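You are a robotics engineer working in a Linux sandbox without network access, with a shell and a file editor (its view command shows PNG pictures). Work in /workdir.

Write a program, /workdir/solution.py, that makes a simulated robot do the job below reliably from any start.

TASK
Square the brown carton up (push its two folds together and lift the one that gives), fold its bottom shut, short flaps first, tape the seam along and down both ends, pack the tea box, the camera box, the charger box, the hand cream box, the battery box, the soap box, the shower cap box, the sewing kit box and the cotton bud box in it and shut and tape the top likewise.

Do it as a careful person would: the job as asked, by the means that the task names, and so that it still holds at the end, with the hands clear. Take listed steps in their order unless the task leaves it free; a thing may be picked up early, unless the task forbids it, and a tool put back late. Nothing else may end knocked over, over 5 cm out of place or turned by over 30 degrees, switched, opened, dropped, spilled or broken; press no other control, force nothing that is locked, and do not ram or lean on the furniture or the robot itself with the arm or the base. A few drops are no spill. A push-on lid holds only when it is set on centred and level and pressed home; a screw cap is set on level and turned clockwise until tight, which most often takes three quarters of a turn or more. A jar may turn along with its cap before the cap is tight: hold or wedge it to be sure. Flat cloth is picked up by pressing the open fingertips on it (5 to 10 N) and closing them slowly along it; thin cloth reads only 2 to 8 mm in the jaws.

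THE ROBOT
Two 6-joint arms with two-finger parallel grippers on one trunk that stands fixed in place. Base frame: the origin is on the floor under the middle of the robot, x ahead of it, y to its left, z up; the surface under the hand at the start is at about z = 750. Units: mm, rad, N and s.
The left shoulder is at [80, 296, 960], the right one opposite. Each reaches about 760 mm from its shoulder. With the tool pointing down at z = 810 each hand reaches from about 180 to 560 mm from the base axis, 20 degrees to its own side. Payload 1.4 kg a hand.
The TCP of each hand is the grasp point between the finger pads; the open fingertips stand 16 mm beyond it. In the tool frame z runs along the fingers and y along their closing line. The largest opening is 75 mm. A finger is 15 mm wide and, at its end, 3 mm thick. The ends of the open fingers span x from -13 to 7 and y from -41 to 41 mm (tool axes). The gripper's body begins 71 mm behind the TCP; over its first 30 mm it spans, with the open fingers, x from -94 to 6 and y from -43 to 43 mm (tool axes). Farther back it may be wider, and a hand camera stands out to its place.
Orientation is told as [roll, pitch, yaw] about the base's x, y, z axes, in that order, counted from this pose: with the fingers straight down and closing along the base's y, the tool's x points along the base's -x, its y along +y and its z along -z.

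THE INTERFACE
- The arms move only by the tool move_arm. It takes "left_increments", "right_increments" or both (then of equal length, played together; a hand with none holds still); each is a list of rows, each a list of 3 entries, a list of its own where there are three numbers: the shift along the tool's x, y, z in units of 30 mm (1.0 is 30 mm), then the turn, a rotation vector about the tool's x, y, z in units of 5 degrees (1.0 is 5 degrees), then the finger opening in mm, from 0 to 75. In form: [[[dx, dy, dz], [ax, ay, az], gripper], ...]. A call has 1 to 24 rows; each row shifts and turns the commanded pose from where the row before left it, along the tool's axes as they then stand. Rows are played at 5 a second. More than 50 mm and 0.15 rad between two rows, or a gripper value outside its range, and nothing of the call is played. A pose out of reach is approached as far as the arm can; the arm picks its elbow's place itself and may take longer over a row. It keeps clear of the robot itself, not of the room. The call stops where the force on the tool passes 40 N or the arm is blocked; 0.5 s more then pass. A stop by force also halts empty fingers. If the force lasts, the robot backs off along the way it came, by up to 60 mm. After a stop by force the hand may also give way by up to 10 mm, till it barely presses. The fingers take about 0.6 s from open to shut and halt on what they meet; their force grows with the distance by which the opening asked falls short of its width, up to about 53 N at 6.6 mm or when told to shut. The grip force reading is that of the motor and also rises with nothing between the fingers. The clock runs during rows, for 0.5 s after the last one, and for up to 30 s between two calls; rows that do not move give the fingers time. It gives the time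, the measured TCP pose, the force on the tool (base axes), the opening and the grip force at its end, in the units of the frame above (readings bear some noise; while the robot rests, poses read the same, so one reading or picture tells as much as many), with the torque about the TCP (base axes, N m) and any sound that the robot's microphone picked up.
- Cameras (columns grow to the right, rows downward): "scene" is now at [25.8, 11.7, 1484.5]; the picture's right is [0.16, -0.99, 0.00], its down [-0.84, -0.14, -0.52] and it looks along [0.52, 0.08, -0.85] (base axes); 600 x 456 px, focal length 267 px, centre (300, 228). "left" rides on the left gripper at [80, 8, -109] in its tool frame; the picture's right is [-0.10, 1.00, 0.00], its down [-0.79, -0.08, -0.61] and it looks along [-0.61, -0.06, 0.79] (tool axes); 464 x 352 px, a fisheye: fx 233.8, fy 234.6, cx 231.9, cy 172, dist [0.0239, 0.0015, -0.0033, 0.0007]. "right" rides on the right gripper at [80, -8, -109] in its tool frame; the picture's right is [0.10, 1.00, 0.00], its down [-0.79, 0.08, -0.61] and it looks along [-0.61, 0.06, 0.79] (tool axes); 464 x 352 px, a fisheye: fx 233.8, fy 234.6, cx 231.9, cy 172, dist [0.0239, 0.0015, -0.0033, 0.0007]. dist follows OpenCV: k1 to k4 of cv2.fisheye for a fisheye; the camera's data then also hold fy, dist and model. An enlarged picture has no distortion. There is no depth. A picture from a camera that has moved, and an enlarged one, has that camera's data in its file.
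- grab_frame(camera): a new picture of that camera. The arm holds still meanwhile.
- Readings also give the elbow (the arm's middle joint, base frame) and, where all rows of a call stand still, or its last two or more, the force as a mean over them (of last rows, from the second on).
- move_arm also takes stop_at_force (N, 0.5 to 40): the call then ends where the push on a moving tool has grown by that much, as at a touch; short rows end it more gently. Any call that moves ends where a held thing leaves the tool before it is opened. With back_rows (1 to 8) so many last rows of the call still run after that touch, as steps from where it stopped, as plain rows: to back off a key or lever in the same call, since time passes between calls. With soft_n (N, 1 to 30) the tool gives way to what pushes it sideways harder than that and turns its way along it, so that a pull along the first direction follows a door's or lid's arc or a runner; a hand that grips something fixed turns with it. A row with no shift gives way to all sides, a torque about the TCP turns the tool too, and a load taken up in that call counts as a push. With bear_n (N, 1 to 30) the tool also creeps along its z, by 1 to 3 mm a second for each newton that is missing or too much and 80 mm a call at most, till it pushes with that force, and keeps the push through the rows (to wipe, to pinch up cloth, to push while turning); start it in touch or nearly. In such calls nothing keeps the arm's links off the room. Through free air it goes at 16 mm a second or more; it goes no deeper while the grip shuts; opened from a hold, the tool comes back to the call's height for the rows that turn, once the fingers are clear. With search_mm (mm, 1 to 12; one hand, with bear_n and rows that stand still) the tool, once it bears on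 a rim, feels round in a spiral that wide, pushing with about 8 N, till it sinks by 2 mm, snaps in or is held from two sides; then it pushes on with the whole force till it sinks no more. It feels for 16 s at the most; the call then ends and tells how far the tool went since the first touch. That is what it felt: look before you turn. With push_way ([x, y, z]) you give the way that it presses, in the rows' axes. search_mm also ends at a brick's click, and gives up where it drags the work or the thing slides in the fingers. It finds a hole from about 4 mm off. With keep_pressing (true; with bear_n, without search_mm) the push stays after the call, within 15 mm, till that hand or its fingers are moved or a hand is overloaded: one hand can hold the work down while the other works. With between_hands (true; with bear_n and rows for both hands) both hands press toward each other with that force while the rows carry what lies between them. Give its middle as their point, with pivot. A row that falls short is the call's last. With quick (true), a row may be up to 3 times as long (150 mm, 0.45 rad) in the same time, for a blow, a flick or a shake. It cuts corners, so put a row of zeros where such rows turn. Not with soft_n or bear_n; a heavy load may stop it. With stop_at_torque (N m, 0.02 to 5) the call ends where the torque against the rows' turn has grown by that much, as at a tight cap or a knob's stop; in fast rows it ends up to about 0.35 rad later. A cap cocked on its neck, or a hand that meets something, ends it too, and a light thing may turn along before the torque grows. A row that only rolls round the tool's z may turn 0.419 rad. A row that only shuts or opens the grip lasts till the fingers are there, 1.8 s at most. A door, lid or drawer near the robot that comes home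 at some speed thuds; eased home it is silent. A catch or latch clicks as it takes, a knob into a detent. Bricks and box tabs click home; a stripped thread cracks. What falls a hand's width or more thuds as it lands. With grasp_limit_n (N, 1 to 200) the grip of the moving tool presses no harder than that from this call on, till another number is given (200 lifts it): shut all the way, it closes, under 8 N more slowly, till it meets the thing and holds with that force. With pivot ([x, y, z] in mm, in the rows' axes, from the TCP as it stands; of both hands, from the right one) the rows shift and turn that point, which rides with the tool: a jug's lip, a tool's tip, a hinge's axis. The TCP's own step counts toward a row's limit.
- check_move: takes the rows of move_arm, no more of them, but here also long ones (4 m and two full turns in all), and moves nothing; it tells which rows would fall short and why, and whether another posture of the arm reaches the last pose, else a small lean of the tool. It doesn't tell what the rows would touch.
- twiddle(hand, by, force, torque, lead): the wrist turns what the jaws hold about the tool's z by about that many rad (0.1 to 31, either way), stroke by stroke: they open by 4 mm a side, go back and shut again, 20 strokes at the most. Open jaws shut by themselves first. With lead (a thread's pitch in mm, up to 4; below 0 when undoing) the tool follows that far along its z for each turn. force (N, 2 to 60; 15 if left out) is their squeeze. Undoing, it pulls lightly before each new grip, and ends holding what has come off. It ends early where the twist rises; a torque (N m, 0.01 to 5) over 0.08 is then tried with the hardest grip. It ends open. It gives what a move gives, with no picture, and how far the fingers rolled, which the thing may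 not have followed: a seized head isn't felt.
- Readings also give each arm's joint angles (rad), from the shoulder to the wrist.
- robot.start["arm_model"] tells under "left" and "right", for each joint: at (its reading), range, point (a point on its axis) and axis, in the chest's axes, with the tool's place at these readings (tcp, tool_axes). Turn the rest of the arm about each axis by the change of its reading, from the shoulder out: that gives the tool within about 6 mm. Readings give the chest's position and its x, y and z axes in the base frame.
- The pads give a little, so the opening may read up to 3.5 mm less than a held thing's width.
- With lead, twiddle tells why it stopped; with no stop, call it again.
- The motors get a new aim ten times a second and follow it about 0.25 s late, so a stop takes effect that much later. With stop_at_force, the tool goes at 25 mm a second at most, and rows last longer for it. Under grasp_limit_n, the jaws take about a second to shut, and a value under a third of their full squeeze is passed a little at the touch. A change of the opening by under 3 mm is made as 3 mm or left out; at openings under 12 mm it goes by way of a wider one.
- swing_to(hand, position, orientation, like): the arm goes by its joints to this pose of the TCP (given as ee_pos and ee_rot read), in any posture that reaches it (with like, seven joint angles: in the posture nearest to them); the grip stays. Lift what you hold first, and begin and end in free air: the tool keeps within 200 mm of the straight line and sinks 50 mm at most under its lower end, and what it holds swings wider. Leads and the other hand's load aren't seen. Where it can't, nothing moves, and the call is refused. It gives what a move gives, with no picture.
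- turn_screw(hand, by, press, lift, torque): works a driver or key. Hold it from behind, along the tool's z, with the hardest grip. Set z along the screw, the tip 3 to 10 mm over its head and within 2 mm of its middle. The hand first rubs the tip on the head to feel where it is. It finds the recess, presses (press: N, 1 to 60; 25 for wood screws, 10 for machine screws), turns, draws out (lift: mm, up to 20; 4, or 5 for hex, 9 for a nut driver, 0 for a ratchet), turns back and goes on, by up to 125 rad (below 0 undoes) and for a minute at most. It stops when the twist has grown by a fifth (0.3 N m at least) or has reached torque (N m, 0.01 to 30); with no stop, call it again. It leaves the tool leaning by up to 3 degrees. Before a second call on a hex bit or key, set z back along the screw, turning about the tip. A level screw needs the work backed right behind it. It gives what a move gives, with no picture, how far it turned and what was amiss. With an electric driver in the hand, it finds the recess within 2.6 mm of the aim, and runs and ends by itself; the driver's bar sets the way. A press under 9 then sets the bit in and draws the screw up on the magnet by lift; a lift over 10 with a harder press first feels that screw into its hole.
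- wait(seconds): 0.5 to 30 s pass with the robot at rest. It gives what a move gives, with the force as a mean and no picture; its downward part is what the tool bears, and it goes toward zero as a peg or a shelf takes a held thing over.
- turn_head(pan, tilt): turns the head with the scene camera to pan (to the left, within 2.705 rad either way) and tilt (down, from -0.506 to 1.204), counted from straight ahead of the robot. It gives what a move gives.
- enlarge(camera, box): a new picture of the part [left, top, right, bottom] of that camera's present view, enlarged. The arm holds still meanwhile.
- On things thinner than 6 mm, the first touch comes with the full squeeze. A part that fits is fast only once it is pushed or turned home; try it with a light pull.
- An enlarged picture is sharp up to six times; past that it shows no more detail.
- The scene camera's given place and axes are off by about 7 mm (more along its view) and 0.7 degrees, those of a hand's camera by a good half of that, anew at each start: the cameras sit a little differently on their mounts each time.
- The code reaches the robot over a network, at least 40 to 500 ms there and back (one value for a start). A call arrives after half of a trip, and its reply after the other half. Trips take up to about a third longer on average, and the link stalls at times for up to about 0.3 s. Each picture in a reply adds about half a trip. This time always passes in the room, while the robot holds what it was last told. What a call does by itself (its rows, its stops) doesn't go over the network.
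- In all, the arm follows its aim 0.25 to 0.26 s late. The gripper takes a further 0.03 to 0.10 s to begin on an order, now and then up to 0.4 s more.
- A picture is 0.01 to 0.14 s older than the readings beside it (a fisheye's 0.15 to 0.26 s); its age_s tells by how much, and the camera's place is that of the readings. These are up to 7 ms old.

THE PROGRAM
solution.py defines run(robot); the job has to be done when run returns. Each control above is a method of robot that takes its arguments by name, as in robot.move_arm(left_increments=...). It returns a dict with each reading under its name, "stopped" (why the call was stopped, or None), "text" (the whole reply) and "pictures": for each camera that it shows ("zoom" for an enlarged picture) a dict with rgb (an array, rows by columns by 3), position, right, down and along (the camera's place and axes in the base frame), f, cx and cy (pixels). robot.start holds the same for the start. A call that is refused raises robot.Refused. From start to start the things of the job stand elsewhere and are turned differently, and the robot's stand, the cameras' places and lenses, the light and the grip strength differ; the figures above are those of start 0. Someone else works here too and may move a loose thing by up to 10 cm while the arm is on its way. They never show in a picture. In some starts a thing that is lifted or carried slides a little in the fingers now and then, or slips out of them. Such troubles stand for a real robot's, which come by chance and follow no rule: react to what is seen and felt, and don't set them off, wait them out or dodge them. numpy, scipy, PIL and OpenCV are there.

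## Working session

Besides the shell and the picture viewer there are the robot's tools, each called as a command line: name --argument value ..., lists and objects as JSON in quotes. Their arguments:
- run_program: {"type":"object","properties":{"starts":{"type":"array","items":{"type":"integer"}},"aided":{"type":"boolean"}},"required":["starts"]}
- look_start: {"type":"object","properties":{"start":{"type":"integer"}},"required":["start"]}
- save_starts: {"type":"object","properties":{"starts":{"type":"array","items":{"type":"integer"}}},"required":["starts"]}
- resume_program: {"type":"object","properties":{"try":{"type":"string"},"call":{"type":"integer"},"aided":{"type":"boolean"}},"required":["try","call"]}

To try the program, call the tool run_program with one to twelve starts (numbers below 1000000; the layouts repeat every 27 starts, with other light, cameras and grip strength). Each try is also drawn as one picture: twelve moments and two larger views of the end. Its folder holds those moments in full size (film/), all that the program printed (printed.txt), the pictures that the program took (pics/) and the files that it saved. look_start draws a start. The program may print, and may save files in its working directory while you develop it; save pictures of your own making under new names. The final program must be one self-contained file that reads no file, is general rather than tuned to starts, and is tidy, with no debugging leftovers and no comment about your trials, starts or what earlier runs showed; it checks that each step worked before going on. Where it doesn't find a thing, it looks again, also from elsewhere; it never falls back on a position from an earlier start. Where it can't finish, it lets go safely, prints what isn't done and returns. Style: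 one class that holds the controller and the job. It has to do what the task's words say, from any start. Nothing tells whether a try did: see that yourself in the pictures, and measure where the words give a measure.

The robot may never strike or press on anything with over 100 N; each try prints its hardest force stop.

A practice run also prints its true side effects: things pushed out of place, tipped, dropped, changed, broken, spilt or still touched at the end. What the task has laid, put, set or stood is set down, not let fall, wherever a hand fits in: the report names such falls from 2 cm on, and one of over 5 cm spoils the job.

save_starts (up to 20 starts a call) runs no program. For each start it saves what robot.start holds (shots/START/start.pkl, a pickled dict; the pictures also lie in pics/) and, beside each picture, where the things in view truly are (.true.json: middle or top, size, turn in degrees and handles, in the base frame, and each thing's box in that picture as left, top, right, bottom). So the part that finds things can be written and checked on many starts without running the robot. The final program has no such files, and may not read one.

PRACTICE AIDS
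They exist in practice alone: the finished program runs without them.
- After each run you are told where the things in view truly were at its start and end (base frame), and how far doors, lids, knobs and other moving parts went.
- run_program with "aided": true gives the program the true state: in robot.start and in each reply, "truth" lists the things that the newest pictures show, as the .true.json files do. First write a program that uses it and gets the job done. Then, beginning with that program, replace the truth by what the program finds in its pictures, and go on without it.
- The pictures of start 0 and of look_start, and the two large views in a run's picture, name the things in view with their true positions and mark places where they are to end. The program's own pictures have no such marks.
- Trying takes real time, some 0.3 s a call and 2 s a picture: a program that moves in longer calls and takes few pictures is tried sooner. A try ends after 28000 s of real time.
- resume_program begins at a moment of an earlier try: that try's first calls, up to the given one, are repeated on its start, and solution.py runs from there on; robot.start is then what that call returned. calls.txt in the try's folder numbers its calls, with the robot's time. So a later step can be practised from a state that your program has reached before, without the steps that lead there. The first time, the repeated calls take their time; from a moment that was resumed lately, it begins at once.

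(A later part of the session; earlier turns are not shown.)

View /workdir/tmp/a.png

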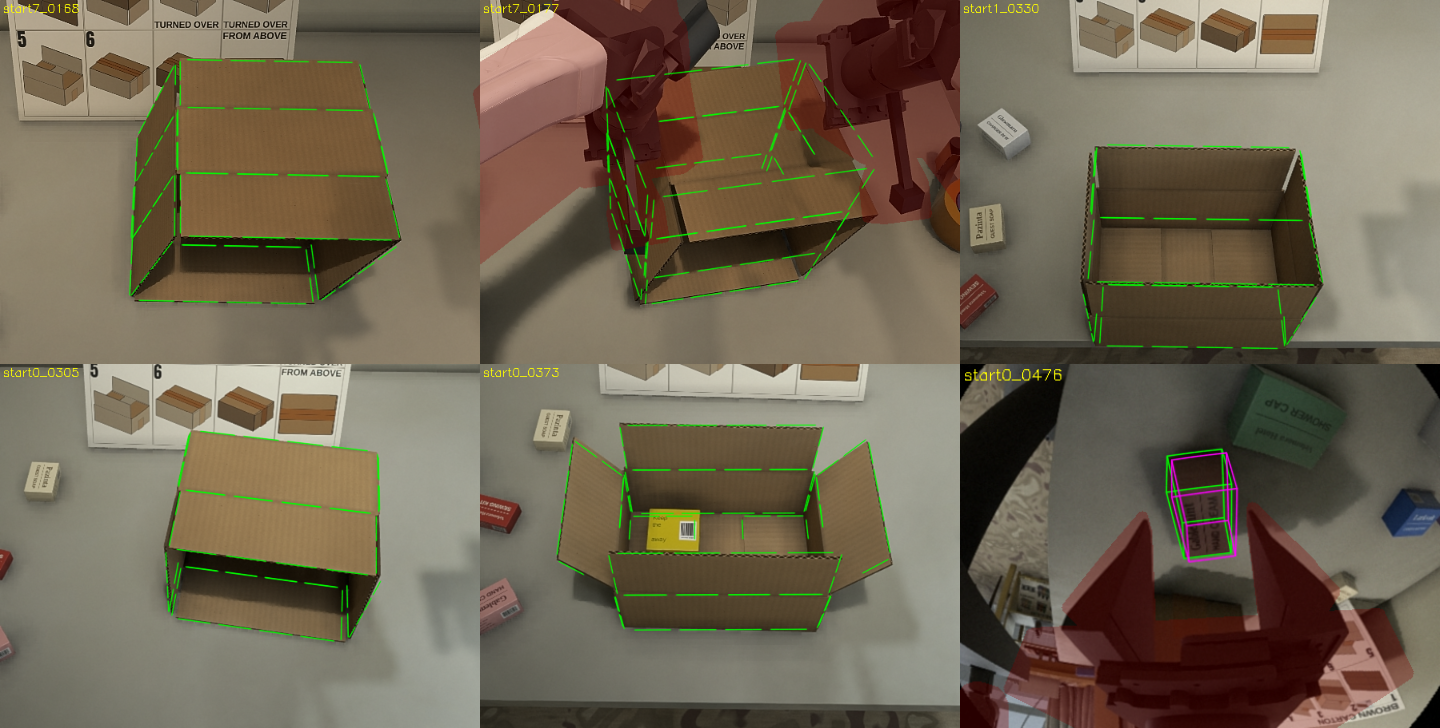

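```bash
cd /workdir && wc -l src/*.py dev/*.py
```

```text
   199 src/a_head.py
   173 src/a_vision.py
   103 src/a_wcarton.py
    43 src/a_xgun.py
   189 src/b_motion.py
   179 src/c_look.py
   493 src/d_job.py
   237 src/e_boxes.py
    85 src/f_pack.py
   138 dev/base.py
    19 dev/body.py
   156 dev/d.py
    35 dev/drystub.py
    12 dev/e1.py
    20 dev/e2.py
    11 dev/ed.py
    33 dev/geo.py
    19 dev/gun.py
    31 dev/ik.py
    47 dev/kin.py
    30 dev/off.py
    77 dev/sq.py
    36 dev/vis.py
  2365 total
```

```bash
cd /workdir && cat src/a_head.py
```

```text
"""Square up a flat carton, tape its bottom, pack nine boxes in it and tape its top."""
import re
from collections import Counter, namedtuple
from itertools import product

import cv2
import numpy as np
from scipy.optimize import least_squares
from scipy.spatial.transform import Rotation

LEFT, RIGHT = HANDS = ('left', 'right')
SIDE = {LEFT: 1, RIGHT: -1}
X, Y, Z = np.eye(3)
ZERO = np.zeros(3)

# The arms: link lengths, joint ranges, joint stiffness (N mm per rad), frictional lag and play (rad).
UPPER, FORE, CRANK = 264.0, np.hypot(245, 60), np.arctan2(60, 245)
LOW = np.array([-2.58, -1.536, 0.035, -1.536, 0.035, -2.059])
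HIGH = np.array([3.02, 2.059, 3.054, 1.536, 3.107, 2.059])
STIFFNESS = np.array([80, 80, 80, 10, 10, 10]) * 1000.0
LAG = np.radians([0.25, 0.66, 0.6, 0.55, 0.45, 0.43])
PLAY = np.radians([0.21, 0.09, 0.02, 0.09, 0.22, 0.11])
TIP = np.array([0, 0, 17.0])
ROLLER = np.array([187.0, 33, 0])
FINGERTIPS = np.array([[4.2, -39.6, 17], [4.2, 39.6, 17]])
TABLE = 750.0
FLOOR = 757.0
GUN_GRIP = 780.0
LIFT = 58.0
RANGE = 0.987  # A box's edges are found a little inside it, and so it seems too far.

# The boxes in packing order: length, width and height as they lie.
BOXES = {'tea': (66, 62, 46), 'camera': (66, 50, 45), 'charger': (64, 48, 34), 'hand cream': (68, 36, 36),
         'battery': (60, 45, 28), 'soap': (62, 44, 24), 'shower cap': (56, 42, 24), 'sewing kit': (60, 40, 20),
         'cotton bud': (68, 40, 22)}

# Where each box goes, along and across the carton; those with the same place are stacked.
SLOTS = {'tea': (-52, 35), 'camera': (-52, -42), 'charger': (-52, -42), 'hand cream': (-52, 35), 'battery': (34, 40),
         'soap': (34, -40), 'shower cap': (34, 40), 'sewing kit': (34, -40), 'cotton bud': (34, -40)}

# Tints against the table's: the logarithms of red over green, blue over green, and green.
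TINTS = {'tea': (0.07, -1.1, 0.25), 'camera': (-0.03, 0.08, -0.95), 'charger': (-0.02, 0.07, 0.41),
         'hand cream': (0.25, 0.06, 0.07), 'battery': (-0.44, 0.59, -0.44), 'soap': (0.03, -0.07, 0.33),
         'shower cap': (-0.33, -0.14, 0.02), 'sewing kit': (0.82, -0.11, -0.77), 'cotton bud': (0.13, 0.36, -0.26)}

Block = namedtuple('Block', 'centre yaw half')
View = namedtuple('View', 'position axes focal middle dist soft sharp clear')
Grasp = namedtuple('Grasp', 'cost hand name p R opening width nearest')

# Where the carton stands for closing its bottom, for being turned over, for packing and for closing its top.
BOTTOM_PLACE, TURNING_PLACE = (np.array([462, -115, TABLE]), 11), (np.array([448, -74, TABLE]), -8)
PACKING_PLACE, TOP_PLACE = (np.array([410, -22, TABLE]), 2), (np.array([505, -130, TABLE]), 7)
OPEN_CARTON = Block(PACKING_PLACE[0] + 25 * Y, PACKING_PLACE[1], np.array([90, 148, 190]))


def vec(*parts):
    return np.array(parts, float)


def unit(v):
    return v / np.linalg.norm(v, axis=-1, keepdims=True)


def norm(v):
    return np.linalg.norm(v, axis=-1)


def sin(degrees):
    return np.sin(np.radians(degrees))


def cos(degrees):
    return np.cos(np.radians(degrees))


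def heading(degrees):
    return np.stack([cos(degrees), sin(degrees), 0.0 * degrees], -1)


def bearing(v):
    return np.degrees(np.arctan2(v[1], v[0]))


def wrap(degrees, period=360):
    return (degrees + period / 2) % period - period / 2


def turn(axis, degrees):
    cross = np.cross(np.eye(3), axis)
    return np.eye(3) + np.multiply.outer(sin(degrees), cross) + np.multiply.outer(1 - cos(degrees), cross @ cross)


def rotvec(R):
    return Rotation.from_matrix(R).as_rotvec()


def spin(degrees):
    return Rotation.from_rotvec(degrees, degrees=True).as_matrix()


def tool_axes(fingers, camera):
    """Tool axes from the way the fingers point and the side that the hand camera is on."""
    z = unit(fingers)
    x = unit(camera - z * (z * camera).sum(-1, keepdims=True))
    return np.stack([x, np.cross(z, x), z], -1)


def arm_base(hand):
    return vec(60.2, 300 * SIDE[hand], 960.1)


def forward(hand, q):
    """Joint angles to TCP and tool axes."""
    q = np.moveaxis(np.asarray(q, float), -1, 0)
    side = SIDE[hand]
    swing, fore, pitch = -side * q[0], q[1] + q[2] - CRANK, q[1] + q[2] + q[3] - np.pi / 2
    out = 20 + UPPER * np.sin(q[1]) + FORE * np.sin(fore) + 74 * np.cos(pitch)
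    up = UPPER * np.cos(q[1]) + FORE * np.cos(fore) - 74 * np.sin(pitch)
    wrist = turn(Z, np.degrees(swing)) @ turn(Y, np.degrees(pitch)) @ turn(Z, side * (np.degrees(q[4]) - 90))
    R = wrist @ np.c_[-Z, Y, X] @ turn(Z, -side * np.degrees(q[5]))
    centre = arm_base(hand) + np.stack([out * np.cos(swing), out * np.sin(swing), up], -1)
    return centre + R @ vec(44, 0, 166.3), R


def inverse(hand, p, R):
    """TCP and tool axes to joint angles, with the margin to the nearest limit (below 0: out of reach)."""
    side = SIDE[hand]
    w = p - R @ vec(44, 0, 166.3) - arm_base(hand)
    swing = np.arctan2(w[..., 1], w[..., 0])
    c, s = np.cos(swing), np.sin(swing)
    (xr, xt, xz), (zr, zt, zz) = [(a[..., 0] * c + a[..., 1] * s, a[..., 1] * c - a[..., 0] * s, a[..., 2])
                                  for a in (R[..., 0], R[..., 2])]
    yaw, pitch = np.arcsin(np.clip(zt, -1, 1)), np.arctan2(-zz, zr)
    roll = np.arctan2(xt * np.cos(yaw) - (xr * np.cos(pitch) - xz * np.sin(pitch)) * np.sin(yaw),
                      -xr * np.sin(pitch) - xz * np.cos(pitch))
    out = np.hypot(w[..., 0], w[..., 1]) - 20 - 74 * np.cos(pitch)
    up = w[..., 2] + 74 * np.sin(pitch)
    span = np.hypot(out, up)
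    bend = np.arccos(np.clip((span ** 2 - UPPER ** 2 - FORE ** 2) / (2 * UPPER * FORE), -1, 1))
    shoulder = np.arctan2(out, up) - np.arctan2(FORE * np.sin(bend), UPPER + FORE * np.cos(bend))
    wrist = (pitch - shoulder - bend - CRANK + 1.5 * np.pi) % (2 * np.pi) - np.pi
    q = np.stack([-side * swing, shoulder, bend + CRANK, wrist, np.pi / 2 + side * yaw, -side * roll], -1)
    return q, np.minimum(np.minimum(q - LOW, HIGH - q).min(-1), (UPPER + FORE - span) / 100)


def give(hand, q, force, point):
    """How far the soft joints must be sent beyond q for the tool to exert a force at a point of it."""
    p, R = forward(hand, q[:, None] + np.r_[np.zeros((1, 6)), np.eye(6)] * 1e-4)
    at = p + R @ point
    return ((at[:, 1:] - at[:, :1]) * force[..., None, :]).sum(-1) / 1e-4 / STIFFNESS


_STEPS = np.arange(-72, 73, 6.0)
LEANS = np.stack(np.meshgrid(_STEPS, _STEPS, _STEPS), -1).reshape(-1, 3)
LEANS = LEANS[norm(LEANS) < 75]
LEAN_AXES = spin(LEANS)


def within_reach(hand, points, R, cost=(1, 1, 1), margin=0.06):
    """R, turned as little as lets the fingertips reach all the points (cost weighs the tool's axes)."""
    points = np.reshape(points, (-1, 1, 3))
    if inverse(hand, points[:, 0] - R @ TIP, np.broadcast_to(R, (len(points), 3, 3)))[1].min() >= margin:
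        return R
    options = R @ LEAN_AXES
    room = inverse(hand, points - options @ TIP, options[None])[1].min(0)
    return options[np.argmin(norm(LEANS * cost) + 2000 * np.maximum(margin - room, 0))]


def grid(*axes):
    """Every combination of the values, one row each."""
    return np.stack(np.meshgrid(*axes, indexing='ij'), -1).reshape(-1, len(axes)).astype(float)


def hand_parts(opening):
    """Points on the outside of a hand in its tool frame: the two fingers, the body with the wrist, the camera."""
    depth, share = grid((0, 12, 24, 38, 52, 68), (0, 0.5, 1)).T
    finger = np.c_[6 - (11 + 1.35 * depth) * share, opening / 2 + 3 + depth * (0.33 - 0.18 * share), 17 - depth]
    body = np.r_[grid((-97, -45, 6), (-43, 0, 43), (-60,)), grid((-125, 45), (-45, 45), (-150, -215))]
    return finger, finger * (1, -1, 1), body, grid((72, 104), (-22, 22), (-134, -102))


def gap(block, points):
    """How far points are from an upright cuboid (below 0: inside it)."""
    beyond = np.abs((points - block.centre) @ turn(Z, block.yaw)) - block.half
    return norm(np.maximum(beyond, 0)) + np.minimum(beyond.max(-1), 0)


def way(p=None, R=None, grip=None, force=ZERO):
    """A waypoint of the TCP; None keeps what was. force is what the tool is to exert there."""
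    return p, R, grip, force


def tip_way(p, R, grip=None, force=ZERO):
    return p - R @ TIP, R, grip, force


def loose_way(hand, p, R, grip=None):
    """A waypoint in free air: the tool may lean about its fingertips to get there."""
    return tip_way(p + R @ TIP, within_reach(hand, p + R @ TIP, R), grip)
```

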